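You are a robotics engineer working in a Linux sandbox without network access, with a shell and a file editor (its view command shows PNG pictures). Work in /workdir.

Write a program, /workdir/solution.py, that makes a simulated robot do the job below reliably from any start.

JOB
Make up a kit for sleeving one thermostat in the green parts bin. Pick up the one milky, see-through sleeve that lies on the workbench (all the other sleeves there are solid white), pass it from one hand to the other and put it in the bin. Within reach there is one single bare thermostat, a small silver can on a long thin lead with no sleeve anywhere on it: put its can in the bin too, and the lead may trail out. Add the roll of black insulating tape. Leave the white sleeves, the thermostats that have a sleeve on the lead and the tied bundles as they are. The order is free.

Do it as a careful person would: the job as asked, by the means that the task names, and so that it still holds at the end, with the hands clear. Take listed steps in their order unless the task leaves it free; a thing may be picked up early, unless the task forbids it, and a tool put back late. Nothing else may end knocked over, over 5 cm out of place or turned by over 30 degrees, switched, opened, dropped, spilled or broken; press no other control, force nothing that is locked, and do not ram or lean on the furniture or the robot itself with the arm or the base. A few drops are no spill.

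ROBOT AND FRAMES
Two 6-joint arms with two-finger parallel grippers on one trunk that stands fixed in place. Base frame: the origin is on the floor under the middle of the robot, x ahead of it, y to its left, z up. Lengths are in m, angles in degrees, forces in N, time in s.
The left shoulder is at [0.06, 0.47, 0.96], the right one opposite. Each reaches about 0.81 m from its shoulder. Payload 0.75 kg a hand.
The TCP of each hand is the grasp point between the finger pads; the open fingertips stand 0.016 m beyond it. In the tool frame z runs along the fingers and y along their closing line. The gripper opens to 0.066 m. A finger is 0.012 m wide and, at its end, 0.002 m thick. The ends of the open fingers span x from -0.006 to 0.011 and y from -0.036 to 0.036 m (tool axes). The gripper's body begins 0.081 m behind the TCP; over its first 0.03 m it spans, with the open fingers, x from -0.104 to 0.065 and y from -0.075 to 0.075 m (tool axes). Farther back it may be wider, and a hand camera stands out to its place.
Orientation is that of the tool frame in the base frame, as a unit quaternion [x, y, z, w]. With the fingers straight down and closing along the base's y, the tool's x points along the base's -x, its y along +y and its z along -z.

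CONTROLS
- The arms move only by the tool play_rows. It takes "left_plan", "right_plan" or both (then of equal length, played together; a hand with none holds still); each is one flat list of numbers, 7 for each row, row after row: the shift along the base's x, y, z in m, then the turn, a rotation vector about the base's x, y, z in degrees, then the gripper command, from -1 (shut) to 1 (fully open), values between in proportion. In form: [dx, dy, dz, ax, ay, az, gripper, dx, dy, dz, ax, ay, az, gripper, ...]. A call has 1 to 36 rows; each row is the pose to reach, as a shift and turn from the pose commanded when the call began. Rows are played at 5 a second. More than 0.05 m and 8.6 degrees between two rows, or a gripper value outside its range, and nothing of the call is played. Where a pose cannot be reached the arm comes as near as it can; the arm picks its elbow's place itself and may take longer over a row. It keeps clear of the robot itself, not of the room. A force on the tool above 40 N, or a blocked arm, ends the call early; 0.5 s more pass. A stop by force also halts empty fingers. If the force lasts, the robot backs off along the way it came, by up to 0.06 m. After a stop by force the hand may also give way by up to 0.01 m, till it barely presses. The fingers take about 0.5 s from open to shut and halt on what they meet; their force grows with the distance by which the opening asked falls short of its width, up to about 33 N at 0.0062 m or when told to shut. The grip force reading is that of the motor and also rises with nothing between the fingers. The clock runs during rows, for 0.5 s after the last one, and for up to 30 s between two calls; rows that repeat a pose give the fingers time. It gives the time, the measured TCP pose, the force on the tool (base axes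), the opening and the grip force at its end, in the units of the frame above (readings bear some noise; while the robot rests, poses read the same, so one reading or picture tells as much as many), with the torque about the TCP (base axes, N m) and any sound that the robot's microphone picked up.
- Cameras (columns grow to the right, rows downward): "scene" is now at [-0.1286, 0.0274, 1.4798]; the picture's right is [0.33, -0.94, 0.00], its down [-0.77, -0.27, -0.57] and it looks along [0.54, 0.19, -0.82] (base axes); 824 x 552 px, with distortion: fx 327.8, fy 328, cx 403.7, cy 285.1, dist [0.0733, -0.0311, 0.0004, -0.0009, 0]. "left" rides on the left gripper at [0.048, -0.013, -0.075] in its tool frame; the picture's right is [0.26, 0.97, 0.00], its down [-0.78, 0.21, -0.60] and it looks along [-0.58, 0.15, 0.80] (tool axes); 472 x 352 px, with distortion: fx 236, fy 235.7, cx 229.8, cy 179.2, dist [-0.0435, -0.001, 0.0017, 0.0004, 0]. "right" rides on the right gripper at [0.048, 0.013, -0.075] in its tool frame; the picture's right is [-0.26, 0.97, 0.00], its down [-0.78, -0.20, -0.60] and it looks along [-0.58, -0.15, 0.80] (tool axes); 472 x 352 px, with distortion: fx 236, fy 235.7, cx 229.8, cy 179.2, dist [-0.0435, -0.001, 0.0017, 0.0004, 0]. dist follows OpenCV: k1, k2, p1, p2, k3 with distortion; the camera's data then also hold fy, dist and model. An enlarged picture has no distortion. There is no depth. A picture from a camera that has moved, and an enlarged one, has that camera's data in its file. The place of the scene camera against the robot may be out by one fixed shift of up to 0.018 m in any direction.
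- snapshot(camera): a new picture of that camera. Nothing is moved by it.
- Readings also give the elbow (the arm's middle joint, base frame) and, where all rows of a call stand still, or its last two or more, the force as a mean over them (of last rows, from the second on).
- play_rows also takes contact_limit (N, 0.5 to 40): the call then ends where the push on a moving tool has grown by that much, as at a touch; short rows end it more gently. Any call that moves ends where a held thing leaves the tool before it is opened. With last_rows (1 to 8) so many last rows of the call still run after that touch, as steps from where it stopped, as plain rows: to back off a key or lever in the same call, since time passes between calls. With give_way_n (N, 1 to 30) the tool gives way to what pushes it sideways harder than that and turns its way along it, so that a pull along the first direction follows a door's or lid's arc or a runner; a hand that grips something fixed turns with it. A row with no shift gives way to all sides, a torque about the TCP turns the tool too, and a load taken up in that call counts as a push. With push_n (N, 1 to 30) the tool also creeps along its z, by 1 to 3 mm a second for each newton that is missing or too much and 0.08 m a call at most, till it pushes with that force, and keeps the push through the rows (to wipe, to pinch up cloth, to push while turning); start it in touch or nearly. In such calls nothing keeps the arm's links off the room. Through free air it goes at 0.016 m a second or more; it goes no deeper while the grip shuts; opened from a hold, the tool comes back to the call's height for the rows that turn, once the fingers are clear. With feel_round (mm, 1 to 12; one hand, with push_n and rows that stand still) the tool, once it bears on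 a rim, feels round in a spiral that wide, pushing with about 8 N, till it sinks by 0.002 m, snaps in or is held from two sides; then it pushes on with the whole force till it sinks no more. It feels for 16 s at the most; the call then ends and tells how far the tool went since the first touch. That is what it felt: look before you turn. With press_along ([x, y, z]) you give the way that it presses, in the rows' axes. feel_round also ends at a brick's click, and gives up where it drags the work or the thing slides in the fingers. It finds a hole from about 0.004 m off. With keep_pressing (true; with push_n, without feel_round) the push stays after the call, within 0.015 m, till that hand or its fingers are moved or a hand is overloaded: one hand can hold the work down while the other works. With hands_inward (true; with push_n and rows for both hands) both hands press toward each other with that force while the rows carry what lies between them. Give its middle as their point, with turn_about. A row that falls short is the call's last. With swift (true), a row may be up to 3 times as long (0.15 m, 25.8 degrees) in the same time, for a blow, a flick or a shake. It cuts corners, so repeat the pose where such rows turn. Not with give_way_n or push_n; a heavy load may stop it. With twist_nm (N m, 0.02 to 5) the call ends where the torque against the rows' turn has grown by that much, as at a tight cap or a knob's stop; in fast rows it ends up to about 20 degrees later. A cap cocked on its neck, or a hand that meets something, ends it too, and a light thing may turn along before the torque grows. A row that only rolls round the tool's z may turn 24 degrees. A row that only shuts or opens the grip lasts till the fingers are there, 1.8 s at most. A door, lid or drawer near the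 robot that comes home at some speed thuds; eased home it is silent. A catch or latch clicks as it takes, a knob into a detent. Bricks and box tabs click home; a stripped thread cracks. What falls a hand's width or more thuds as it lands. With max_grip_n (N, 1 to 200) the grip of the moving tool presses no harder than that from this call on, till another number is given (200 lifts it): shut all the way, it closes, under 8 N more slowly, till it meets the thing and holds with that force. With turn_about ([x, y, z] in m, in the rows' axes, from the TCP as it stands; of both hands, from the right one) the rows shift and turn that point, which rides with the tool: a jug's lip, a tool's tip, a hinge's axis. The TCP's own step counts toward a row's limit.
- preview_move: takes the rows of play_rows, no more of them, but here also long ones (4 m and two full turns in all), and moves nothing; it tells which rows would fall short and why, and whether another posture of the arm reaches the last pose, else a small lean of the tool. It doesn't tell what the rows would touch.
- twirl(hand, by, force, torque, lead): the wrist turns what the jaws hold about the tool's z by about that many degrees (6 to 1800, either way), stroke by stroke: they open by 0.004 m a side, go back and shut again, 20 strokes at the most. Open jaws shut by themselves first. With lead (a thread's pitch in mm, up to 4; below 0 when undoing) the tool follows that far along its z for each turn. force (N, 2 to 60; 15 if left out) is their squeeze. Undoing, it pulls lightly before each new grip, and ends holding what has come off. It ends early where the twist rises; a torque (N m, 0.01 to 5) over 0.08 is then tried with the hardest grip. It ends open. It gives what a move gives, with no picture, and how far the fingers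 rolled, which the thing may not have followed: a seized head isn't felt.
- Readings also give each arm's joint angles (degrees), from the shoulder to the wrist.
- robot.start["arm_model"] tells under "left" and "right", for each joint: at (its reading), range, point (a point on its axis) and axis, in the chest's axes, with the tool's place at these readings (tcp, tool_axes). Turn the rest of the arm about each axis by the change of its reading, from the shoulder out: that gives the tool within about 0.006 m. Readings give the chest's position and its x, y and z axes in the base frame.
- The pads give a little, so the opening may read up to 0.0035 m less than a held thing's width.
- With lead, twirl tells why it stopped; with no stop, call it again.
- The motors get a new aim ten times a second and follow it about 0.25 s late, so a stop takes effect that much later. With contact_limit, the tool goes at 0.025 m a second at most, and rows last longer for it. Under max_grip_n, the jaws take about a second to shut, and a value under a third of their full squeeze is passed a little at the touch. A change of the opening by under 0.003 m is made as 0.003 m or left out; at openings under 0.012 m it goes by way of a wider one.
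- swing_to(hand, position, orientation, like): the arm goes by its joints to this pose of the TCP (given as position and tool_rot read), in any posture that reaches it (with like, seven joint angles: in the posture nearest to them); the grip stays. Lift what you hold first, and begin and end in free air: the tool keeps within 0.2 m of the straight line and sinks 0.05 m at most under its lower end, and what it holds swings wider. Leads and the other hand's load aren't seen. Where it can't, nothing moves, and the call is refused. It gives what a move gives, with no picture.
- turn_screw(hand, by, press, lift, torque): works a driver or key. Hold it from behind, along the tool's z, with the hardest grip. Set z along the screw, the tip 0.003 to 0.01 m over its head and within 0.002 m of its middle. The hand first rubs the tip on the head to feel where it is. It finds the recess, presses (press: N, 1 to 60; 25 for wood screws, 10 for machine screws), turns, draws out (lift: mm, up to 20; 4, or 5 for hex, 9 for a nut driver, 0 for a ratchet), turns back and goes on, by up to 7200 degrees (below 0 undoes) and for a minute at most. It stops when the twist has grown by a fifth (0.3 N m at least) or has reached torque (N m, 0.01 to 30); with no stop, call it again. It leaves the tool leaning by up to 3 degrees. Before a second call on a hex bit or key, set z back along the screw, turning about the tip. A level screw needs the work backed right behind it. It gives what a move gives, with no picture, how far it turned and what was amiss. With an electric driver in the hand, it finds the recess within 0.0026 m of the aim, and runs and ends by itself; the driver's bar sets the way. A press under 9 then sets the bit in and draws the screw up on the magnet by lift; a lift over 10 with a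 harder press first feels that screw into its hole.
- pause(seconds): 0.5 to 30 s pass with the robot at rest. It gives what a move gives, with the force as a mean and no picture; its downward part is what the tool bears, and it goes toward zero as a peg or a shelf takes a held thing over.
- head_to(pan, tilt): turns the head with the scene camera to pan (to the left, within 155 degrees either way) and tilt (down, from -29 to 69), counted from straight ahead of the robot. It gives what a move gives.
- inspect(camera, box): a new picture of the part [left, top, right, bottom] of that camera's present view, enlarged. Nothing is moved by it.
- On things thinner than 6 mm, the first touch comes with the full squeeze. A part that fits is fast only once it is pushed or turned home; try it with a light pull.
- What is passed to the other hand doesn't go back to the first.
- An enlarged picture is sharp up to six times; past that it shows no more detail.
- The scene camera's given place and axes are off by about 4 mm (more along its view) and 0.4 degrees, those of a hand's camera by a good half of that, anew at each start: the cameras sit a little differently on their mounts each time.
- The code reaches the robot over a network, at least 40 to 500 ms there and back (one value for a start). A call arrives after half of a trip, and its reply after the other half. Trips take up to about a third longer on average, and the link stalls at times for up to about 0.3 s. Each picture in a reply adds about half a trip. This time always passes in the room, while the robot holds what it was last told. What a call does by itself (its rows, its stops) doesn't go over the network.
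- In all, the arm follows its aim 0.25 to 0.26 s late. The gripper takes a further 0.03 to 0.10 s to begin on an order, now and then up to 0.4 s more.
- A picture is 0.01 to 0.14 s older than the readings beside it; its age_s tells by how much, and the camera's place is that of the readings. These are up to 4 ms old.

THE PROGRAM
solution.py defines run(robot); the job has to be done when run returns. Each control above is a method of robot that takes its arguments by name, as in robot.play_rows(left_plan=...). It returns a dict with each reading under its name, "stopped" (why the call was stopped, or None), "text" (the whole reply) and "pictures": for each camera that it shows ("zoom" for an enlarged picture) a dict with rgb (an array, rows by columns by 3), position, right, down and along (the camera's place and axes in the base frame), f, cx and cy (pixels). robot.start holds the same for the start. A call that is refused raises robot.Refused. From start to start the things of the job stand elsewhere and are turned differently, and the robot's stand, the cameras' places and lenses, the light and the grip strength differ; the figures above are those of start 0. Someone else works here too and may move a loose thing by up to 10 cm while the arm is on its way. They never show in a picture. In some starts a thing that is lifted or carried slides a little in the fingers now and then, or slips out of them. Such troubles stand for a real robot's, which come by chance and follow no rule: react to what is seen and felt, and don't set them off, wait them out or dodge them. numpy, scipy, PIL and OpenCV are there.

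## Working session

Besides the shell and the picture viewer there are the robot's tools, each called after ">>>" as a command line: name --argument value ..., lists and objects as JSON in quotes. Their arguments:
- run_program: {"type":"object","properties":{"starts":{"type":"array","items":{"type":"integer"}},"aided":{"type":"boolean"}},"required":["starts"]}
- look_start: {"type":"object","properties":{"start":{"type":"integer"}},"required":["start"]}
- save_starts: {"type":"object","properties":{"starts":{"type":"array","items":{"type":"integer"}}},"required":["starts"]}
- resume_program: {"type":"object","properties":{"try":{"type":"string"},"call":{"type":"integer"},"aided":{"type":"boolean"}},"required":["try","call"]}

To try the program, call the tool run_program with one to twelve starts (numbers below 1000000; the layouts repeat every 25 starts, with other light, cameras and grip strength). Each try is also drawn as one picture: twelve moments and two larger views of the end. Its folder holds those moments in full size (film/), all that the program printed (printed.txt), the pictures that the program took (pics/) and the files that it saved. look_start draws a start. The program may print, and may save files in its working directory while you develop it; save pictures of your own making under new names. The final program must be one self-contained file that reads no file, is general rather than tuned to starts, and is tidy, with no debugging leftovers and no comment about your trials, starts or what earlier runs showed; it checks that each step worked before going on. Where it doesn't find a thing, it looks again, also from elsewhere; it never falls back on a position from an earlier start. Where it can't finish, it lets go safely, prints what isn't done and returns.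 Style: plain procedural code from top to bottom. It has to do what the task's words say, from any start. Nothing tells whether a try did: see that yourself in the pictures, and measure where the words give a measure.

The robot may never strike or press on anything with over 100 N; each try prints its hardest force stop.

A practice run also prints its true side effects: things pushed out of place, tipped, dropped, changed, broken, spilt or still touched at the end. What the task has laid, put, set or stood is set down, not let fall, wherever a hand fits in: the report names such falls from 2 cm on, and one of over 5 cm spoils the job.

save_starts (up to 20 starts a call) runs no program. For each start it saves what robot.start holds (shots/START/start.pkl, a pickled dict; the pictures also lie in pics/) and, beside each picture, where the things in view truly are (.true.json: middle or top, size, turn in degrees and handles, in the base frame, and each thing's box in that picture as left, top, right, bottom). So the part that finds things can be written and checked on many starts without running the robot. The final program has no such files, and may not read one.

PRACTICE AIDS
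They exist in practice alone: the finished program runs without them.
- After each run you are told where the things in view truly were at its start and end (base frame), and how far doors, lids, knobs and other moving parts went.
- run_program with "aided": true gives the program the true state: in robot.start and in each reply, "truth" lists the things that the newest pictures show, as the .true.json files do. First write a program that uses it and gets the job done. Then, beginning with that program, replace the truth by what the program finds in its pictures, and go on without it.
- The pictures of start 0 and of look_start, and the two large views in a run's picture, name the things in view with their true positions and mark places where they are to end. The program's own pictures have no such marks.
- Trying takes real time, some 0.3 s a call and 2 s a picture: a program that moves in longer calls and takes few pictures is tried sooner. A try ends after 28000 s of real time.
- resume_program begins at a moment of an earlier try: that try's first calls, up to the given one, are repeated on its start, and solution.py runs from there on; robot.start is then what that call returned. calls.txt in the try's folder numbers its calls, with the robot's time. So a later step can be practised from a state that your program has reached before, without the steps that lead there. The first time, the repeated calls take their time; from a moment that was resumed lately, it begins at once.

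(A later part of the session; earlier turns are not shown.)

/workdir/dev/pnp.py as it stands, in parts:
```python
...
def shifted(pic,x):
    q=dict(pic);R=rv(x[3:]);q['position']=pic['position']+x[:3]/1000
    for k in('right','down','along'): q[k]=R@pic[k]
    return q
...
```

View /workdir/view/a.png

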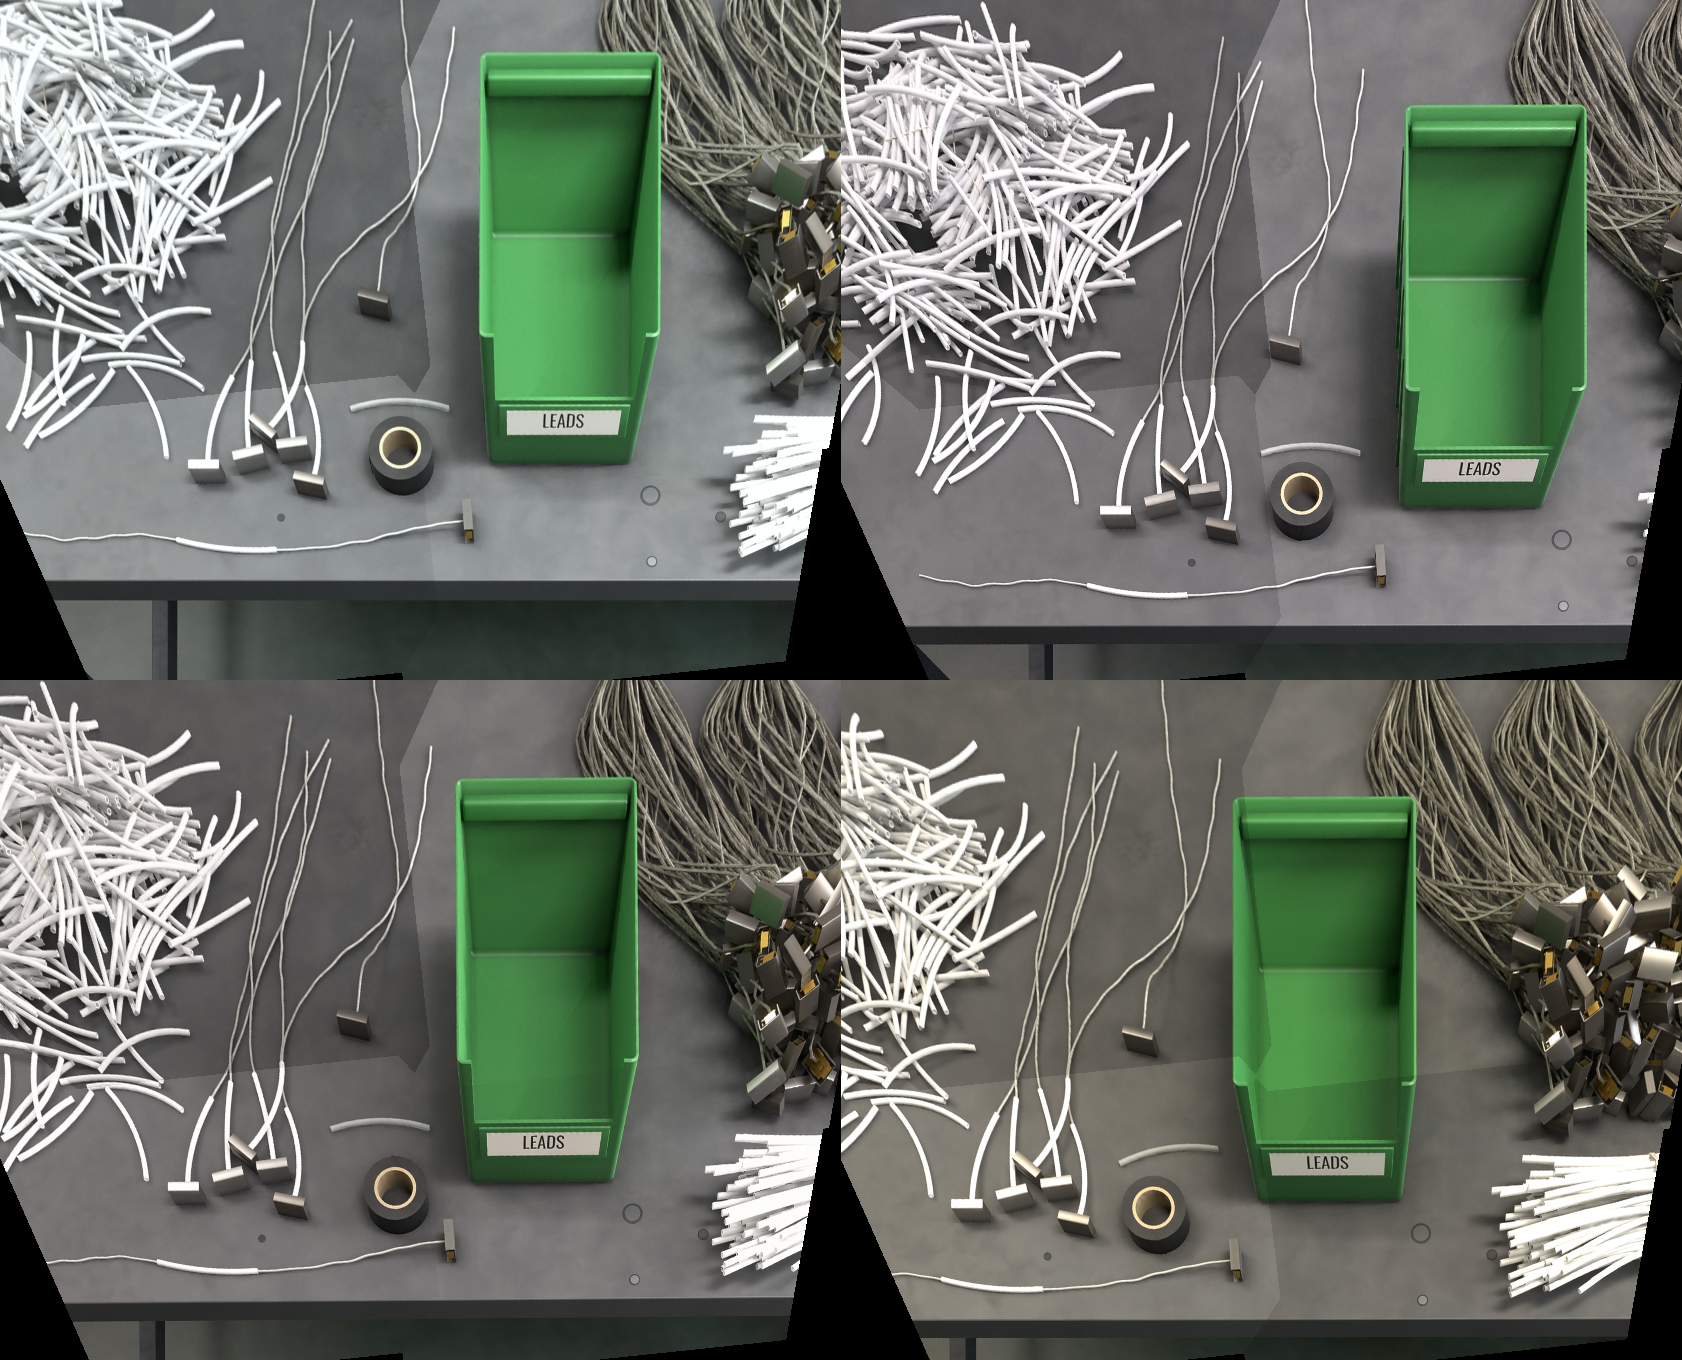

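View /workdir/view/b.png

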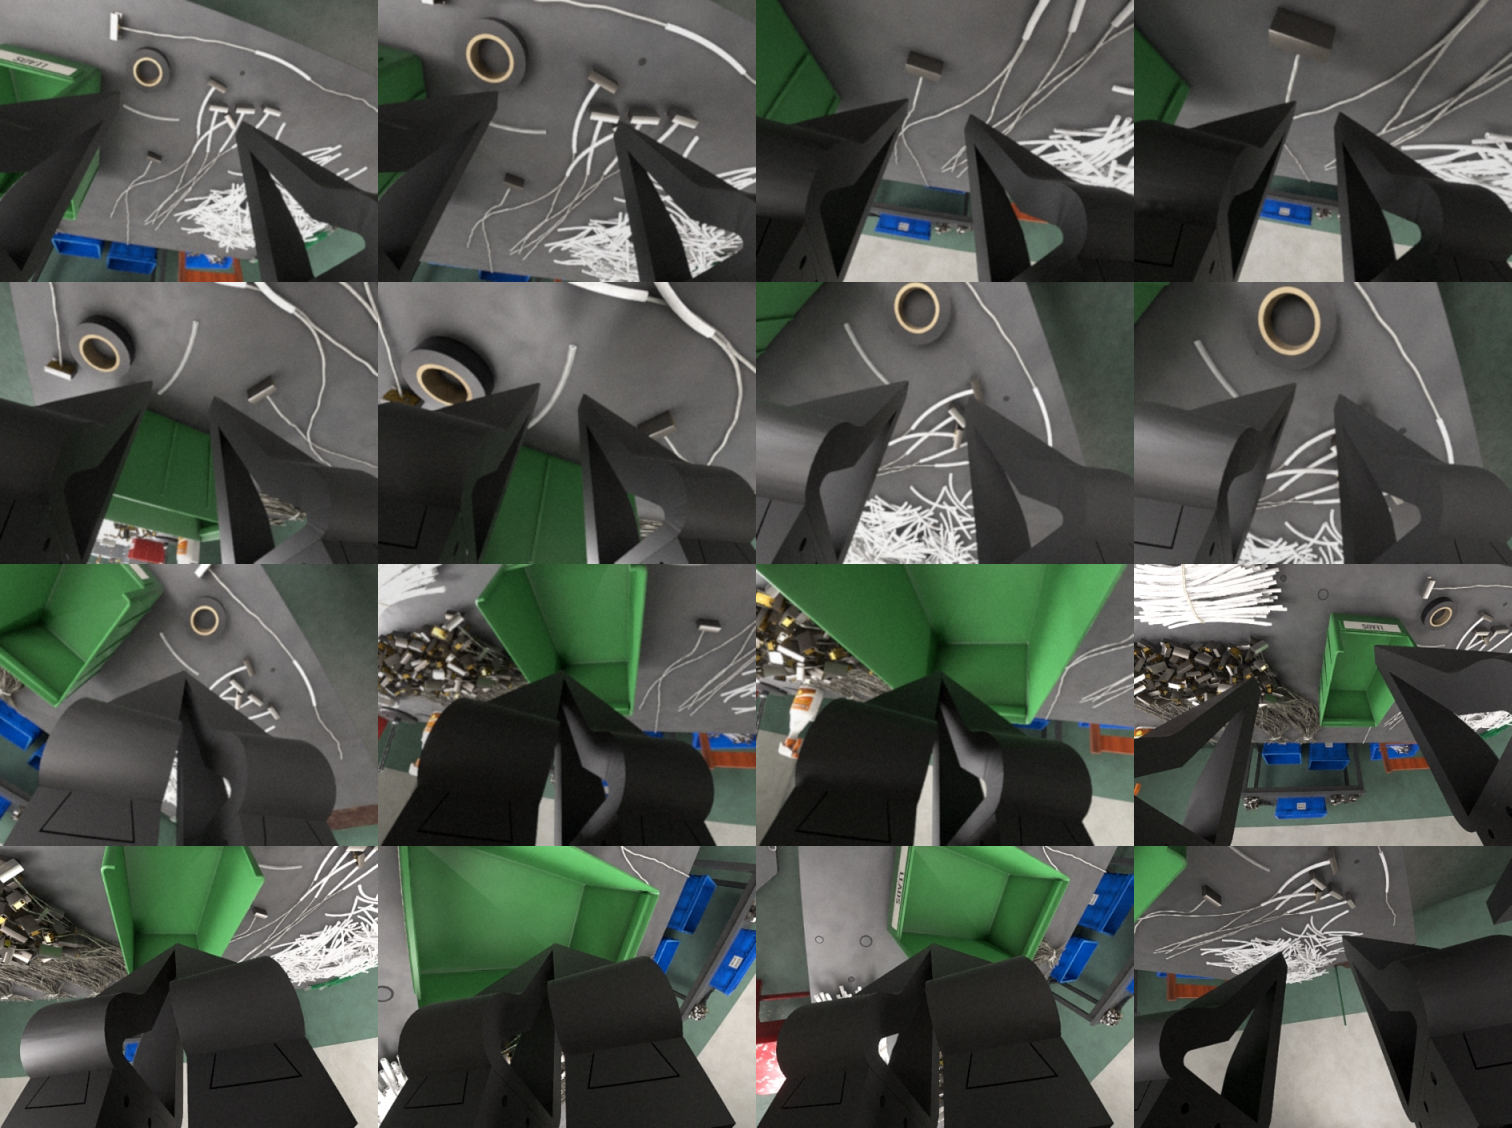

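```bash
cd /workdir; mkdir -p src; cat > src/a_head.py <<'EOF'
"""Make up a sleeving kit in the green parts bin: milky sleeve, bare thermostat, tape.

The head camera gives a map of the bench. Each hand camera is matched to that map,
which tells where the fingers truly are. Things are taken so that they hang below
the fingertips, because the gripper's body is too wide to go deep into the bin.
"""
import cv2
import numpy as np
from scipy.optimize import least_squares
from scipy.spatial import ConvexHull, cKDTree
from scipy.spatial.transform import Rotation

# The room and the parts (m).
BENCH = 0.78
BIN_LENGTH, BIN_WIDTH, BIN_HEIGHT, BIN_FRONT, BIN_FLOOR = 0.235, 0.15, 0.125, 0.066, 0.004
TAPE_OUTER, TAPE_INNER, TAPE_HEIGHT = 0.031, 0.016, 0.019
SLEEVE_LENGTH, SLEEVE_RADIUS, SLEEVE_BOW = 0.099, 0.0025, 0.006

# The map: a top view whose first cell is its far left corner.
CELL = 0.001
MAP_CORNER = np.array([1.0, 0.55])
MAP_SHAPE = (700, 900)

# The robot.
SIDE = {"left": -1, "right": 1}
SHOULDER = {"left": np.array([0.06, 0.47, 0.96]), "right": np.array([0.06, -0.47, 0.96])}
UPPER_ARM, FOREARM, HAND = np.array([0.06, 0.0, 0.3]), 0.3, 0.1998
TIP = 0.016
FULL_OPENING = 0.066
DOWN = np.diag([-1.0, 1.0, -1.0])
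WRIST_TO_TOOL = np.array([[0.0, 0, 1], [0, 1, 0], [-1, 0, 0]])
UP = np.array([0.0, 0.0, 1.0])


# ---------------------------------------------------------------- geometry

def turn(vector):
    """Rotation matrix (or matrices) of a rotation vector in degrees."""
    return Rotation.from_rotvec(vector, degrees=True).as_matrix()


def turn_vector(matrix):
    return Rotation.from_matrix(matrix).as_rotvec(degrees=True)


def unit(vector):
    return vector / np.maximum(np.linalg.norm(vector, axis=-1, keepdims=True), 1e-12)


def corners(xs, ys, zs):
    return [[x, y, z] for x in xs for y in ys for z in zs]


def forward(hand, joints):
    """Tool pose for six joint angles."""
    side = SIDE[hand]
    waist, shoulder, elbow, roll, pitch, spin = joints
    axes = turn([0, 0, side * waist]) @ turn([0, shoulder, 0])
    place = SHOULDER[hand] + axes @ UPPER_ARM
    axes = axes @ turn([0, elbow - 90, 0])
    place = place + FOREARM * axes[:, 0]
    axes = axes @ turn([side * roll, 0, 0]) @ turn([0, pitch, 0]) @ turn([side * spin, 0, 0])
    return place + HAND * axes[:, 0], axes @ WRIST_TO_TOOL


def inverse(hand, place, axes):
    """Elbow-up joint angles for one tool pose or a stack of them."""
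    wrist = place - HAND * axes[..., 2] - SHOULDER[hand]
    waist = np.arctan2(wrist[..., 1], wrist[..., 0])
    out, rise = np.hypot(wrist[..., 0], wrist[..., 1]), wrist[..., 2]
    span, upper = np.hypot(out, rise), np.linalg.norm(UPPER_ARM)
    lift = np.arctan2(rise, out) + np.arccos(
        np.clip((upper ** 2 + span ** 2 - FOREARM ** 2) / (2 * upper * span), -1, 1))
    slope = -np.arctan2(rise - upper * np.sin(lift), out - upper * np.cos(lift))
    shoulder = np.pi / 2 - lift - np.arctan2(UPPER_ARM[0], UPPER_ARM[2])
    forearm = Rotation.from_euler("ZY", np.stack([waist, slope], -1)).as_matrix()
    bend = np.swapaxes(forearm, -1, -2) @ axes @ WRIST_TO_TOOL.T
    roll = np.arctan2(bend[..., 1, 0], -bend[..., 2, 0])
    pitch = np.arccos(np.clip(bend[..., 0, 0], -1, 1))
    spin = np.arctan2(bend[..., 0, 1], bend[..., 0, 2])
    side = SIDE[hand]
    return np.degrees(np.stack([side * waist, shoulder, slope + np.pi / 2 - shoulder,
                                side * roll, pitch, side * spin], -1))


def finger_corners(opening, side):
    inner = opening / 2
    return np.array(corners([-0.004, 0.008], [side * inner, side * (inner + 0.003)], [TIP])
                    + corners([-0.028, 0.028], [side * (inner + 0.002), side * (inner + 0.028)], [-0.048])
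                    + corners([-0.021, 0.021], [side * (inner + 0.002), side * (inner + 0.028)], [-0.077]))

EOF
cat > src/b_pics.py <<'EOF'

# ---------------------------------------------------------------- pictures

def as_view(picture):
    """A picture with its camera's data in the form that is used here."""
    axes = np.column_stack([picture["right"], picture["down"], picture["along"]])
    return {"rgb": np.asarray(picture["rgb"], np.float32),
            "place": np.array(picture["position"], float),
            "axes": Rotation.from_matrix(axes).as_matrix(),
            "focal": np.array([picture["f"], picture.get("fy", picture["f"])], float),
            "centre": np.array([picture["cx"], picture["cy"]], float),
            "dist": np.array(picture.get("dist", np.zeros(5)), float)}


def project(view, points):
    """Pixels of points; those far outside the field of view get -1000."""
    local = (np.asarray(points) - view["place"]) @ view["axes"]
    depth = np.maximum(local[..., 2], 1e-4)
    x, y = local[..., 0] / depth, local[..., 1] / depth
    k1, k2, p1, p2, k3 = view["dist"]
    square = np.minimum(x * x + y * y, 3.0)
    radial = 1 + square * (k1 + square * (k2 + square * k3))
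    pixels = np.stack([x * radial + 2 * p1 * x * y + p2 * (square + 2 * x * x),
                       y * radial + 2 * p2 * x * y + p1 * (square + 2 * y * y)], -1)
    return np.where(square[..., None] < 3.0, pixels * view["focal"] + view["centre"], -1000.0)


def rays(view, pixels):
    """Unit rays through pixels, in the camera's own axes."""
    if len(pixels) == 0:
        return np.zeros((0, 3))
    flat = (np.asarray(pixels, float) - view["centre"]) / view["focal"]
    flat = cv2.undistortPoints(flat.reshape(-1, 1, 2), np.eye(3), view["dist"]).reshape(-1, 2)
    return unit(np.column_stack([flat, np.ones(len(flat))]))


def sample(image, pixels):
    """Image values at pixels given as (column, row); zero outside."""
    pixels = np.asarray(pixels, np.float32)
    grid = pixels.reshape(-1, 1, 2) if pixels.ndim != 3 else pixels
    values = cv2.remap(image, grid[..., 0], grid[..., 1], cv2.INTER_LINEAR)
    return values.reshape(pixels.shape[:-1] + image.shape[2:])


def blur(image, sigma):
    return cv2.GaussianBlur(image.astype(np.float32), (0, 0), sigma)


def disc(size):
    return cv2.getStructuringElement(cv2.MORPH_ELLIPSE, (size, size))


def grow(mask, size):
    return cv2.dilate(mask.astype(np.uint8), disc(size)) > 0


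def cell_place(cells, height):
    """Places in the room of map cells given as (column, row)."""
    flat = MAP_CORNER - np.asarray(cells)[..., ::-1] * CELL
    return np.concatenate([flat, np.full(flat.shape[:-1] + (1,), height)], -1)


def place_cell(points):
    return ((MAP_CORNER - np.asarray(points)[..., :2]) / CELL)[..., ::-1]


def stitch(tiles):
    """Join enlarged pictures of one camera pose into one, with their exposures matched."""
    focal = tiles[0]["focal"]
    low = np.min([-t["centre"] / t["focal"] for t in tiles], 0) * focal
    high = np.max([(t["rgb"].shape[1::-1] - t["centre"]) / t["focal"] for t in tiles], 0) * focal
    size = tuple(int(n) for n in np.ceil(high - low))
    total, weight = np.zeros(size[::-1] + (3,), np.float32), np.zeros(size[::-1], np.float32)
    for tile in tiles:
        scale = focal / tile["focal"]
        matrix = np.column_stack([np.diag(scale), -low - scale * tile["centre"]])
        inside = np.pad(np.ones(np.subtract(tile["rgb"].shape[:2], 4), np.uint8), 2)
        share = cv2.warpAffine(cv2.distanceTransform(inside, cv2.DIST_L1, 3), matrix, size)
        rgb = cv2.warpAffine(tile["rgb"], matrix, size, flags=cv2.INTER_CUBIC)
        both = (share > 1) & (weight > 1) & (rgb.min(2) > 40) & (rgb.max(2) < 200)
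        if both.sum() > 200:
            rgb *= np.median(total[both] / weight[both, None] / rgb[both], 0)
        total += rgb * share[..., None]
        weight += share
    return dict(tiles[0], rgb=total / np.maximum(weight, 1e-6)[..., None], centre=-low, usable=weight > 0)


def green_share(rgb):
    """How much greener than red and blue a colour is, as a share of its green."""
    return (rgb[..., 1] - np.maximum(rgb[..., 0], rgb[..., 2])) / (rgb[..., 1] + 8)


def top_view(view, height):
    """The picture laid onto a level plane, and the cells in which it is of use."""
    cells = np.stack(np.meshgrid(np.arange(MAP_SHAPE[1]), np.arange(MAP_SHAPE[0])), -1)
    points = cell_place(cells, height)
    pixels = project(view, points)
    reach = np.linalg.norm(points - view["place"], axis=-1)
    footprint = reach ** 2 / max(view["place"][2] - height, 1e-3) / view["focal"][0]
    usable = (sample(view["usable"].astype(np.float32), pixels) > 0.99) & (footprint < 0.003)
    return sample(blur(view["rgb"], 0.6), pixels), usable


def relief(view):
    """Top view as brightness over that of the bare bench nearby, and where it holds."""
    rgb, usable = top_view(view, BENCH + 0.0015)
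    usable &= ~grow(green_share(blur(rgb, 1)) > 0.22, 5)
    grey = rgb.mean(2)
    if usable.sum() < 500:
        return np.zeros_like(grey), usable
    spread = blur(grey * usable, 8) / np.maximum(blur(usable, 8), 1e-3)
    filled = np.where(usable, grey, spread)
    plain = cv2.medianBlur(np.clip(filled, 0, 255).astype(np.uint8), 31)
    plain = np.clip(blur(plain, 3), 0.6 * np.median(grey[usable]), 1.35 * np.median(grey[usable]))
    return np.where(usable, grey / np.maximum(plain, 1) - 1, 0).astype(np.float32), usable


def centre_lines(bright, usable, sigma):
    """Cells on the middle of thin bright things, and the normals there."""
    smooth = blur(np.maximum(bright, 0), sigma)
    d_row, d_col = np.gradient(smooth)
    row_row, row_col = np.gradient(d_row)
    col_col = np.gradient(d_col, axis=1)
    mean, split = (row_row + col_col) / 2, np.hypot((col_col - row_row) / 2, row_col)
    across, along = mean - split, mean + split
    rows, cols = np.nonzero((across * sigma ** 2 < -0.06) & (np.abs(along) < -0.4 * across)
                            & ~grow(~usable, 7))
    angle = np.arctan2(2 * row_col[rows, cols], (col_col - row_row)[rows, cols]) / 2 + np.pi / 2
    normals = np.column_stack([np.cos(angle), np.sin(angle)])
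    offset = -(d_col[rows, cols] * normals[:, 0] + d_row[rows, cols] * normals[:, 1]) / across[rows, cols]
    on_line = np.abs(offset) < 0.55
    return (np.column_stack([cols, rows]) + offset[:, None] * normals)[on_line], normals[on_line]


# ---------------------------------------------------------------- the bin

def bin_outline_rays(view):
    """Rays through the outline of the bin's green."""
    rgb = blur(view["rgb"], 0.8)
    share = green_share(rgb)
    green = cv2.morphologyEx(((share > 0.25) & view["usable"]).astype(np.uint8), cv2.MORPH_OPEN, disc(3))
    green = cv2.morphologyEx(green, cv2.MORPH_CLOSE, disc(5))
    outlines = cv2.findContours(green, cv2.RETR_EXTERNAL, cv2.CHAIN_APPROX_NONE)[0]
    areas = [cv2.contourArea(outline) for outline in outlines]
    outlines = [o[:, 0] for o, area in zip(outlines, areas) if area > max(0.2 * max(areas), 300)]
    if not outlines:
        return np.zeros((0, 3))
    pixels = np.vstack(outlines)
    pixels = pixels[~grow(np.pad(~view["usable"], 1, constant_values=True), 13)[pixels[:, 1] + 1, pixels[:, 0] + 1]]
    pixels = pixels[::max(1, len(pixels) // 300)]
    if len(pixels) == 0:
        return np.zeros((0, 3))
    d_row, d_col = np.gradient(blur(green, 2))
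    outward = -unit(np.column_stack([d_col[pixels[:, 1], pixels[:, 0]], d_row[pixels[:, 1], pixels[:, 0]]]))
    steps = np.arange(-4, 4.1, 0.5)
    excess = rgb[..., 1] - (rgb[..., 0] + rgb[..., 2]) / 2
    profile = sample(excess, pixels[:, None] + steps[:, None] * outward[:, None])
    fall = np.maximum(-np.diff(profile, axis=1), 0) ** 3 + 1e-6
    offset = fall @ (steps[1:] - 0.25) / fall.sum(1)
    return rays(view, pixels + offset[:, None] * outward)


def bin_hull():
    """Corners, edges and the faces beside each edge of the bin's outside, in its own frame."""
    points = []
    for height, inset in ((0.001, 0.002), (BIN_HEIGHT, 0.0)):
        x, y = BIN_LENGTH / 2 - inset, BIN_WIDTH / 2 - inset
        points += corners([-x, x], [0.004 - y, y - 0.004], [height]) + corners([0.004 - x, x - 0.004], [-y, y], [height])
    points = np.array(points)
    hull = ConvexHull(points)
    edges = [(*np.delete(face, k), i, j) for i, face in enumerate(hull.simplices)
             for k, j in enumerate(hull.neighbors[i])
             if i < j and hull.equations[i, :3] @ hull.equations[j, :3] < 0.99999]
    return points, np.array(edges), hull.equations


BIN_HULL = bin_hull()


def outline_miss(eye, directions, bin_pose):
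    """Angle (rad) by which rays from the eye pass outside the bin's outline."""
    points, edges, faces = BIN_HULL
    eye = (eye - bin_pose[0]) @ bin_pose[1]
    seen = faces[:, :3] @ eye + faces[:, 3] > 0
    edges = edges[seen[edges[:, 2]] != seen[edges[:, 3]]]
    if len(edges) == 0:
        return np.full(len(directions), -1.0)
    normals = unit(np.cross(points[edges[:, 0]] - eye, points[edges[:, 1]] - eye))
    normals *= np.sign(normals @ (eye - points.mean(0)))[:, None]
    return (directions @ bin_pose[1] @ normals.T).max(1)


def find_bin(view):
    """The bin's pose, and how much higher than told the camera is; None if it isn't seen."""
    directions = bin_outline_rays(view) @ view["axes"].T
    if len(directions) < 100:
        return None
    middle = directions.mean(0)
    guess = view["place"] + middle * (BENCH + BIN_HEIGHT / 2 - view["place"][2]) / middle[2]

    def pose_of(x):
        return np.array([x[0], x[1], BENCH]), turn([0, 0, x[2]])

    def misses(x):
        return outline_miss(view["place"] + x[3] * UP, directions, pose_of(x)) * 1000

    fits = [least_squares(lambda x: np.append(misses(x), x[3] / 0.02), [guess[0], guess[1], yaw, 0],
                          loss="soft_l1", x_scale=[0.01, 0.01, 3, 0.01]) for yaw in (-45, 0, 45)]
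    best = least_squares(lambda x: np.append(misses(x), x[3] / 0.02), min(fits, key=lambda fit: fit.cost).x,
                         loss="cauchy", x_scale=[0.01, 0.01, 3, 0.01]).x
    if np.mean(np.abs(misses(best)) < 2) < 0.55:
        return None
    return pose_of(best), best[3]

EOF
cat > dev/t1.py <<'EOF'
import glob,pickle,time,json
for f in sorted(glob.glob('src/[ab]_*.py')): exec(open(f).read())
np.set_printoptions(precision=1,suppress=True,linewidth=200)
for f in sorted(glob.glob('runs/00[67]*/log.pkl')):
    D=pickle.load(open(f,'rb'));t=time.time()
    v=stitch([as_view(p) for p in D['tiles']])
    (p,R),dz=find_bin(v)
    d=bin_outline_rays(v)@v['axes'].T;m=outline_miss(v['place']+dz*UP,d,(p,R))*1000
    print(f[5:16],(p-D['b']-[.58,-.02,.78])*1000,turn_vector(R),'dz %.1f'%(dz*1000),len(m),np.percentile(m,[5,25,50,75,95]),time.time()-t)
v['place']=v['place']+dz*UP
b,u=relief(v);c,n=centre_lines(b,u,1.8)
im=cv2.cvtColor(np.clip(100+b*100,0,255).astype('u1'),cv2.COLOR_GRAY2BGR);im[~u]=(80,0,0)
im[c[:,1].round().astype(int),c[:,0].round().astype(int)]=(0,0,255)
cv2.imwrite('view/a.png',im)
EOF
python3 dev/t1.py
```

```text
006_start0/ [-2.4 12.8  0. ] [ 0.   0.  -0.1] dz -6.4 353 [-0.7 -0.1  0.   0.2  0.4] 0.8136115074157715
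007_start10 [-8.   2.2  0. ] [0.  0.  0.1] dz -4.0 351 [-0.5 -0.2 -0.   0.4  0.4] 0.7324504852294922
007_start11 [10.9 10.   0. ] [0.  0.  0.2] dz 2.7 355 [-0.6 -0.2 -0.1  0.4  2.2] 0.712630033493042
007_start14 [ -6.6 -10.8   0. ] [ 0.  0. -0.] dz -13.0 361 [-0.6 -0.3  0.1  0.6  3.5] 0.7076985836029053
007_start15 [15.7 -0.2  0. ] [0.  0.  0.4] dz 1.8 346 [-0.6 -0.3  0.2  0.4  0.5] 0.7177112102508545
007_start3/ [  6.2 -19.6   0. ] [ 0.   0.  -0.2] dz 3.7 333 [-0.7 -0.3  0.3  0.4  0.5] 0.7379872798919678
007_start4/ [-0.6  5.2  0. ] [0.  0.  0.4] dz 8.0 346 [-0.5 -0.3  0.2  0.4  0.6] 0.7544121742248535
```

View /workdir/view/a.png

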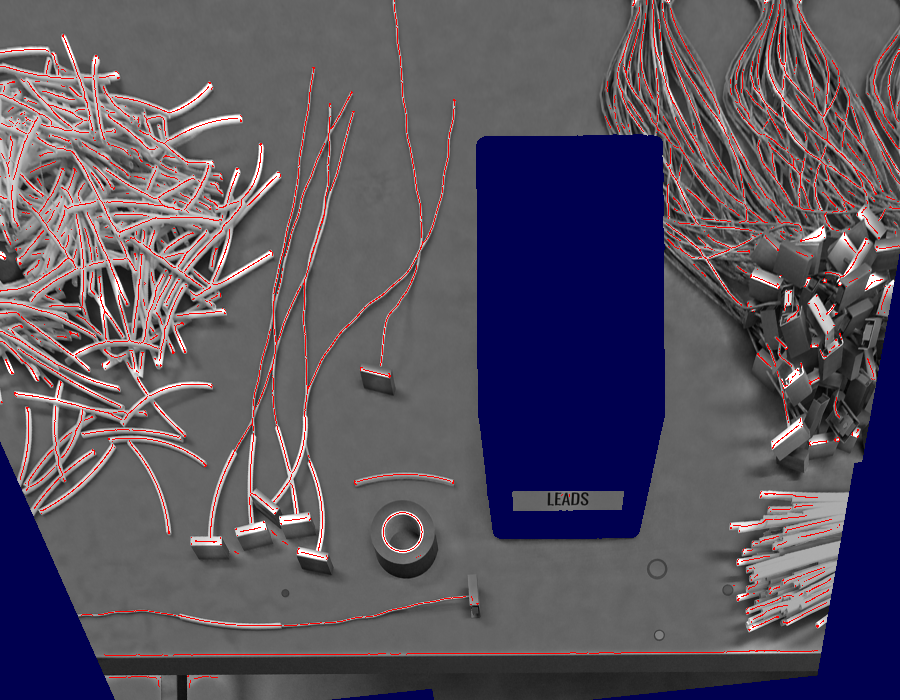

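```bash
cd /workdir; cat > src/c_match.py <<'EOF'

# ---------------------------------------------------------------- matching a hand's picture to the map

def clear_of_fingers(view, tool, opening):
    """Pixels of a hand's picture that its own fingers don't cover."""
    covered = np.zeros(view["rgb"].shape[:2], np.uint8)
    for side in (-1, 1):
        points = finger_corners(opening, side)
        tip, base = points[:4], points[4:8]
        outline = np.vstack([tip + share * (base - tip) for share in np.linspace(0, 1, 9)] + [points[8:]])
        local = (outline @ tool[1].T + tool[0] - view["place"]) @ view["axes"]
        pixels = local[:, :2] / np.maximum(local[:, 2:], 0.004) * view["focal"] + view["centre"]
        cv2.fillConvexPoly(covered, cv2.convexHull(pixels.astype(np.int32)), 1)
    return ~grow(covered, 19)


def bulky(bright, usable):
    """Cells of things that are too broad to be a lead or a sleeve."""
    odd = ((np.abs(blur(bright, 0.7)) > 0.22) & usable).astype(np.uint8)
    return cv2.morphologyEx(cv2.morphologyEx(odd, cv2.MORPH_CLOSE, disc(3)), cv2.MORPH_OPEN, disc(13)) > 0


def flat_lines(bright, usable):
    """Centre lines of the leads and sleeves that lie flat on the bench."""
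    cells, normals = centre_lines(bright, usable, 1.8)
    keep = sample((~grow(bulky(bright, usable), 13)).astype(np.float32), cells) > 0.5 if len(cells) else []
    return cells[keep], normals[keep]


def nudged(pose, change, pivot):
    """A pose shifted by change[:3] and turned about the pivot by change[3:]."""
    rotation = turn(change[3:])
    return pivot + change[:3] + rotation @ (pose[0] - pivot), rotation @ pose[1]


def on_plane(place, directions, height):
    """Where rays from a place meet a level plane."""
    down = np.minimum(directions[..., 2:], -0.02)
    return place + directions * (height - place[..., 2:]) / down


def match_to_map(view, pivot, chart, spread):
    """The change of the camera's pose that lays its picture on the map, and how well it fits.

    The change is a shift and a turn about the pivot; spread holds their expected sizes.
    """
    height = BENCH + 0.0015
    cells, normals = flat_lines(*relief(view))
    pick = slice(None, None, max(1, len(cells) // 400))
    cells, normals = cells[pick], normals[pick]
    points = cell_place(cells, height)
    line_rays = unit(points - view["place"]) @ view["axes"]
    reach = np.linalg.norm(points - view["place"], axis=1)
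    slack = 0.5 + 1.5 * reach ** 2 / (view["place"][2] - height) / view["focal"][0] / CELL
    rim_rays = bin_outline_rays(view)
    pose = view["place"], view["axes"]

    def line_cells(change):
        place, axes = nudged(pose, change, pivot)
        return place_cell(on_plane(place, line_rays @ axes.T, height))

    def rim_misses(change):
        place, axes = nudged(pose, change, pivot)
        return outline_miss(place, rim_rays @ axes.T, chart["bin"]) * view["focal"][0]

    def pair(change):
        found = line_cells(change)
        nearest = chart["tree"].query(np.column_stack([found, heading_code(normals)]))[1]
        return nearest, np.linalg.norm(found - chart["cells"][nearest], axis=1)

    def misses(change, nearest, paired):
        across = np.sum((line_cells(change) - chart["cells"][nearest]) * chart["normals"][nearest], 1)
        return np.concatenate([(across / slack)[paired], rim_misses(change)])

    def refine(change):
        for gate in (10, 6, 3, 2):
            nearest, gap = pair(change)
            paired = gap < gate * slack
            for _ in range(2):
                miss = misses(change, nearest, paired)
                slope = np.column_stack([misses(change + step, nearest, paired) - miss
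                                         for step in np.diag(spread * 0.01)]) * 100
                weight = 0.1 / (1 + (3 * miss / gate) ** 2) ** 2
                change = change - spread * np.linalg.solve(slope.T @ (slope * weight[:, None]) + np.eye(6),
                                                           slope.T @ (weight * miss) + change / spread)
        fits = np.concatenate([pair(change)[1] / slack, np.abs(rim_misses(change))])
        return np.exp(-fits ** 2 / 4).sum() - 3 * np.sum((change / spread) ** 2), change, np.sum(fits < 2)

    if len(line_rays) + len(rim_rays) < 40:
        return np.zeros(6), 0.0, 0
    starts = [np.zeros(6)]
    if len(line_rays) > 20:
        trials = np.random.default_rng(0).normal(size=(6000, 6)) * spread
        rotations = turn(trials[:, 3:])
        places = pivot + trials[:, :3] + rotations @ (pose[0] - pivot)
        some = slice(None, None, max(1, len(line_rays) // 100))
        found = on_plane(places[:, None], line_rays[some] @ np.swapaxes(rotations @ pose[1], 1, 2), height)
        closeness = sample(chart["closeness"], place_cell(found)) @ (1 / slack[some])
        starts += list(trials[np.argsort(-closeness)[:12]])
    _, change, count = max((refine(start) for start in starts), key=lambda result: result[0])
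    return change, count / (len(line_rays) + len(rim_rays)), count


def heading_code(normals):
    """Two numbers that are alike for lines that run alike."""
    return 5 * np.column_stack([normals[:, 0] ** 2 - normals[:, 1] ** 2, 2 * normals[:, 0] * normals[:, 1]])


def make_chart(view):
    """The map of the bench from the head camera's picture; None if the bin isn't in it."""
    found = find_bin(view)
    if found is None:
        return None
    view = dict(view, place=view["place"] + found[1] * UP)
    bright, usable = relief(view)
    cells, normals = flat_lines(bright, usable)
    drawn = np.ones(MAP_SHAPE, np.uint8)
    drawn[cells[:, 1].round().astype(int), cells[:, 0].round().astype(int)] = 0
    return {"view": view, "bin": found[0], "bright": bright, "usable": usable, "cells": cells, "normals": normals,
            "tree": cKDTree(np.column_stack([cells, heading_code(normals)])),
            "closeness": np.exp(-cv2.distanceTransform(drawn, cv2.DIST_L2, 3) / 4)}

EOF
cat > dev/t2.py <<'EOF'
import glob,pickle,time,json
for f in sorted(glob.glob('src/[abc]_*.py')): exec(open(f).read())
np.set_printoptions(precision=1,suppress=True,linewidth=200)
RES={}
ims=[]
for f in sorted(glob.glob('runs/00[67]*/log.pkl')):
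    D=pickle.load(open(f,'rb'))
    ch=make_chart(stitch([as_view(p) for p in D['tiles']]));res=[]
    print(f)
    for i,(h,r,pic) in enumerate(D['hand']):
        t=time.time()
        v=as_view(pic);tool=(np.array(r[h+'_position']),Rotation.from_quat(r[h+'_tool_rot']).as_matrix())
        v['usable']=clear_of_fingers(v,tool,r[h+'_opening'])
        c,share,n=match_to_map(v,tool[0],ch,np.array([.012,.012,.008,2.5,2,2.5]))
        res.append((h,tool,c,share,n))
        if 'start15' in f or 'start4' in f: print(i,h[0],c[:3]*1000,c[3:],'%.2f %d %.1fs'%(share,n,time.time()-t))
        if 'start15' in f:
            v['place'],v['axes']=nudged((v['place'],v['axes']),c,tool[0])
            im=v['rgb'][...,::-1].astype('u1');im[~v['usable'],0]=120
            for u in project(v,cell_place(ch['cells'][::2],BENCH+.0015)): cv2.circle(im,tuple(u.round().astype(int)),0,(0,0,255))
            P=BIN_HULL[0]@ch['bin'][1].T+ch['bin'][0]
            for a,b,_,_ in BIN_HULL[1]:
                for u in project(v,np.linspace(P[a],P[b],40)): cv2.circle(im,tuple(u.round().astype(int)),0,(0,255,255))
            ims.append(im)
    RES[f]=(res,ch['bin'][0]-D['b']-[.58,-.02,.78])
pickle.dump(RES,open('dev/reg.pkl','wb'))
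ims=[ims[i] for i in (0,2,3,5,7,9,10,13,15)]
cv2.imwrite('view/b.png',np.vstack([np.hstack(ims[i*3:i*3+3]) for i in range(3)]))
EOF
python3 dev/t2.py
```

```text
runs/006_start0/log.pkl
runs/007_start10/log.pkl
runs/007_start11/log.pkl
runs/007_start14/log.pkl
runs/007_start15/log.pkl
0 l [ 3.6  5.8 -3. ] [-0.4  1.2  1.9] 0.74 451 0.3s
1 l [ 8.1  5.8 -2.4] [-0.6  1.8  2.5] 0.92 479 0.3s
2 l [11.8  9.3 -5.8] [-0.6  1.9  2.6] 0.86 642 0.3s
3 l [13.  10.2 -6.8] [-0.7  1.5  2. ] 0.88 396 0.3s
4 l [14.   6.9 -2.6] [-1.5  2.2  1.5] 0.95 618 0.3s
5 l [14.3  6.4 -3. ] [-1.4  1.5  1.2] 0.94 342 0.3s
6 l [ 7.1  2.4 -2.5] [-0.5  1.7  2.3] 0.82 433 0.3s
7 l [ 8.5  2.3 -2.9] [-0.7  1.6  3. ] 0.90 451 0.3s
8 l [ 3.9 -0.5 -5.3] [0.7 1.2 2.2] 0.73 522 0.3s
9 l [12.8 10.2 -5.8] [-1.   1.4  1.7] 0.95 320 0.3s
10 l [ 3.5  7.4 -4.2] [0.8 3.  2.5] 0.97 291 0.1s
11 r [13.7  4.   5.5] [-1.  -3.9 -0.1] 0.78 461 0.3s
12 r [14.1  8.7  7.7] [-0.8 -2.5  0.4] 0.96 448 0.3s
13 r [14.3  5.8  8.7] [-0.7 -2.5  0.9] 0.80 364 0.2s
14 r [-11.1  -1.9  17.4] [-0.4 -4.   0.4] 0.70 244 0.2s
15 r [7.9 6.  0.2] [-1.  -1.9  0.9] 0.93 513 0.3s
runs/007_start3/log.pkl
runs/007_start4/log.pkl
0 l [-10.5  -8.1   0.4] [-3.7  0.6  5.4] 0.71 475 0.3s
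1 l [-9.1 -3.4  3.5] [-3.1  0.   5.3] 0.78 486 0.3s
2 l [-4.3  6.5  3.1] [-6.1 -0.2  6. ] 0.86 632 0.3s
3 l [-2.5  9.6  3.1] [-6.6  0.1  5.9] 0.82 423 0.3s
4 l [-3.   6.1  3.4] [-5.5 -0.4  6.1] 0.91 515 0.3s
5 l [-2.8  8.   7.6] [-3.3 -0.2  3.5] 0.98 314 0.3s
6 l [-4.9 -1.5  1.5] [-4.4  0.6  6.6] 0.88 757 0.3s
7 l [-3.3 -0.4  0.9] [-4.1  0.6  7.2] 0.85 486 0.3s
8 l [-13.4  -6.3   2.2] [-4.4  0.2  5. ] 0.76 474 0.3s
9 l [-7.3 -5.1  4.3] [-4.3  2.8  4.3] 0.78 328 0.4s
10 l [-2.3 -9.7  5.4] [0.1 2.2 4.4] 0.90 223 0.3s
11 r [-10.9   5.5   3.8] [ 1.6 -0.   0.3] 0.65 424 0.3s
12 r [-10.1   5.5   1.9] [1.5 0.1 0.2] 0.74 421 0.3s
13 r [-5.7  6.7  0.4] [ 1.5  0.1 -0.1] 0.87 323 0.2s
14 r [-10.5   7.3   3.8] [1.1 0.5 0.3] 0.46 158 0.3s
15 r [ 1.7 -0.   2.7] [ 2.   0.7 -0.7] 0.85 565 0.3s
```

View /workdir/view/b.png

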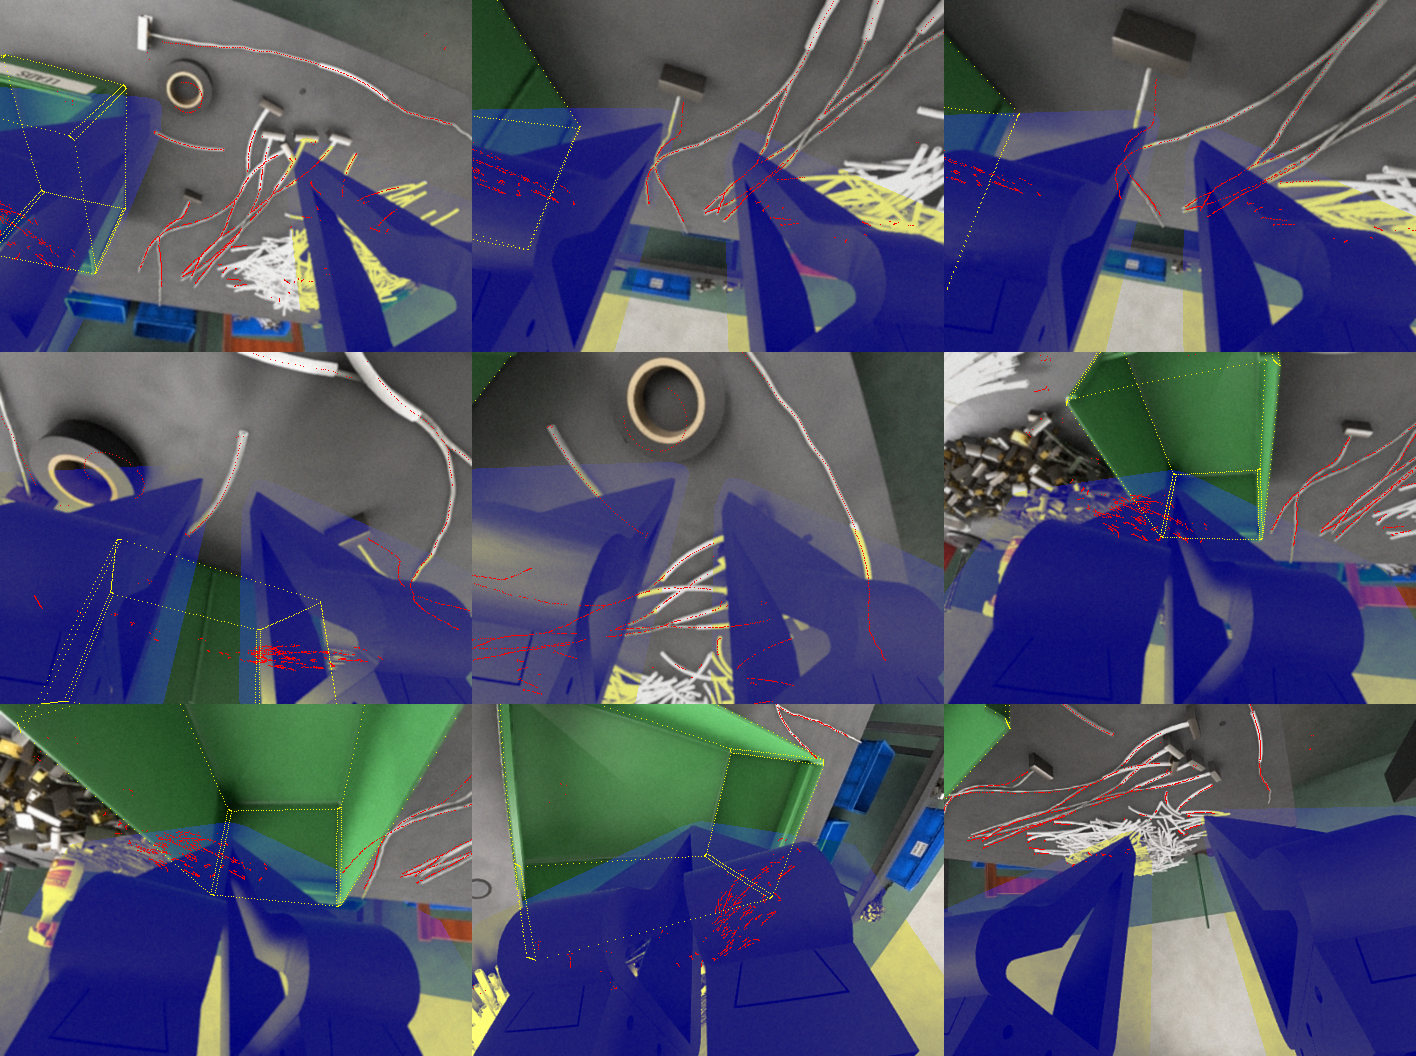

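```bash
cd /workdir; cat > dev/t3.py <<'EOF'
import glob,pickle,time,json
for f in sorted(glob.glob('src/[abc]_*.py')): exec(open(f).read())
np.set_printoptions(precision=1,suppress=True,linewidth=200)
RES=pickle.load(open('dev/reg.pkl','rb'))
def basis(h,tool):
    q=inverse(h,*tool);p,R=forward(h,q);B=[]
    for j in range(6):
        d=q.copy();d[j]+=.1;p2,R2=forward(h,d);B.append(np.r_[(p2-p)*1000,turn_vector(R2@R.T)]*10)
    return np.array(B).T
for f,(res,off) in RES.items():
    T=[r for r in res if r[0]=='left']
    sig=np.array([1.5,1.5,1.5,.6,.6,.6])
    A=np.vstack([np.c_[basis(h,tool),np.eye(6)[:,:3]]/sig[:,None] for h,tool,c,s,n in T]);y=np.concatenate([np.r_[c[:3]*1000-off*1000,c[3:]]/sig for h,tool,c,s,n in T])
    pr=np.array([1,1,1,3,3,3,5,5,5.])
    r=least_squares(lambda x:np.r_[A@x-y,x/pr],np.zeros(9),loss='soft_l1')
    e=(y-A@r.x).reshape(-1,6)*sig
    print(f[5:16],r.x,'mad',np.median(np.abs(e),0)*1.48,'max',np.abs(e).max(0),np.round([t[3] for t in T],1).min())
    if 'start3' in f or 'start0' in f: print(e)
EOF
python3 dev/t3.py
```

```text
006_start0/ [-1.   0.3 -0.8  1.2  0.3 -2.1 -7.6 -2.2 -1.5] mad [1.7 2.1 0.7 0.8 0.4 0.1] max [3.4 3.4 2.1 1.  0.7 0.6] 0.7
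[[-0.1 -3.4 -0.6  1.   0.   0.3]
 [-1.6  0.4 -0.1  0.5 -0.4 -0.1]
 [ 1.1  0.5 -0.5 -0.  -0.2  0.1]
 [ 1.9  0.  -0.2 -0.2  0.  -0.1]
 [ 1.5  3.2 -0.2 -0.9 -0.3 -0.1]
 [ 1.4  2.4 -0.5 -0.8 -0.4  0.2]
 [-1.1 -1.4  0.6  0.7  0.1 -0.1]
 [-1.1 -1.6 -0.3  0.6  0.2  0.6]
 [-3.4 -1.5 -0.3  0.5 -0.5 -0. ]
 [-0.2  0.2  2.1  0.3  0.7 -0.4]
 [ 0.   0.7  0.8  0.1  0.5 -0.2]]
007_start10 [ 0.3  0.2 -0.1 -1.9 -0.9 -1.8 -5.9 -1.6  0.3] mad [2.4 2.5 1.4 0.5 0.6 0.3] max [9.6 3.3 3.7 2.4 1.2 2.2] 0.7
007_start11 [  0.6   1.6  -2.1  -2.7   0.5  -0.4 -10.4  -0.1   7.2] mad [1.6 2.2 1.6 0.4 0.1 0.1] max [3.8 6.8 1.8 0.7 0.6 0.6] 0.6
007_start14 [-1.  -0.6  0.1  2.6  0.4 -2.7 -0.4  3.1 -5.8] mad [2.3 1.  1.  0.4 0.4 0.2] max [2.4 1.5 1.8 1.  0.5 0.4] 0.8
007_start15 [-0.9  0.  -0.9  1.5  1.8  0.8 -7.1  1.9 -6.8] mad [3.5 2.6 0.7 0.4 0.5 0.4] max [9.3 6.6 1.7 1.5 1.  0.8] 0.7
007_start3/ [-0.4 -0.4 -0.3  2.2 -0.1  1.7 -3.3  7.5 -5.3] mad [3.1 1.4 0.3 0.7 0.7 0.6] max [4.  7.2 2.8 2.8 2.6 1.5] 0.7
[[-2.5  2.7 -0.1 -0.6 -0.4 -0.2]
 [-1.9  0.8  0.8  0.2 -0.2 -0.4]
 [ 2.1  0.9  0.2  0.   0.3  0.5]
 [ 3.   0.8 -0.1 -0.   0.5  0.7]
 [ 4.   0.3 -0.7 -1.1  0.   0.1]
 [ 2.3  1.9 -1.6 -1.1 -1.4 -1.5]
 [ 0.2 -0.3 -0.2  0.3  0.5  0.3]
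 [ 0.3 -0.3 -0.1  0.2  0.5  0.9]
 [-2.1 -1.9 -0.6  0.4 -0.2  0.3]
 [-1.7 -7.2  0.2  2.8 -2.6 -0.4]
 [-1.7 -4.5  2.8  2.2  0.5  0.3]]
007_start4/ [ -2.2   0.4  -1.    3.3  -1.8   2.9 -19.2  -7.4  -0.2] mad [2.4 4.4 1.8 1.  0.4 0.4] max [ 6.  13.2  3.2  5.7  0.9  3.3] 0.7
```

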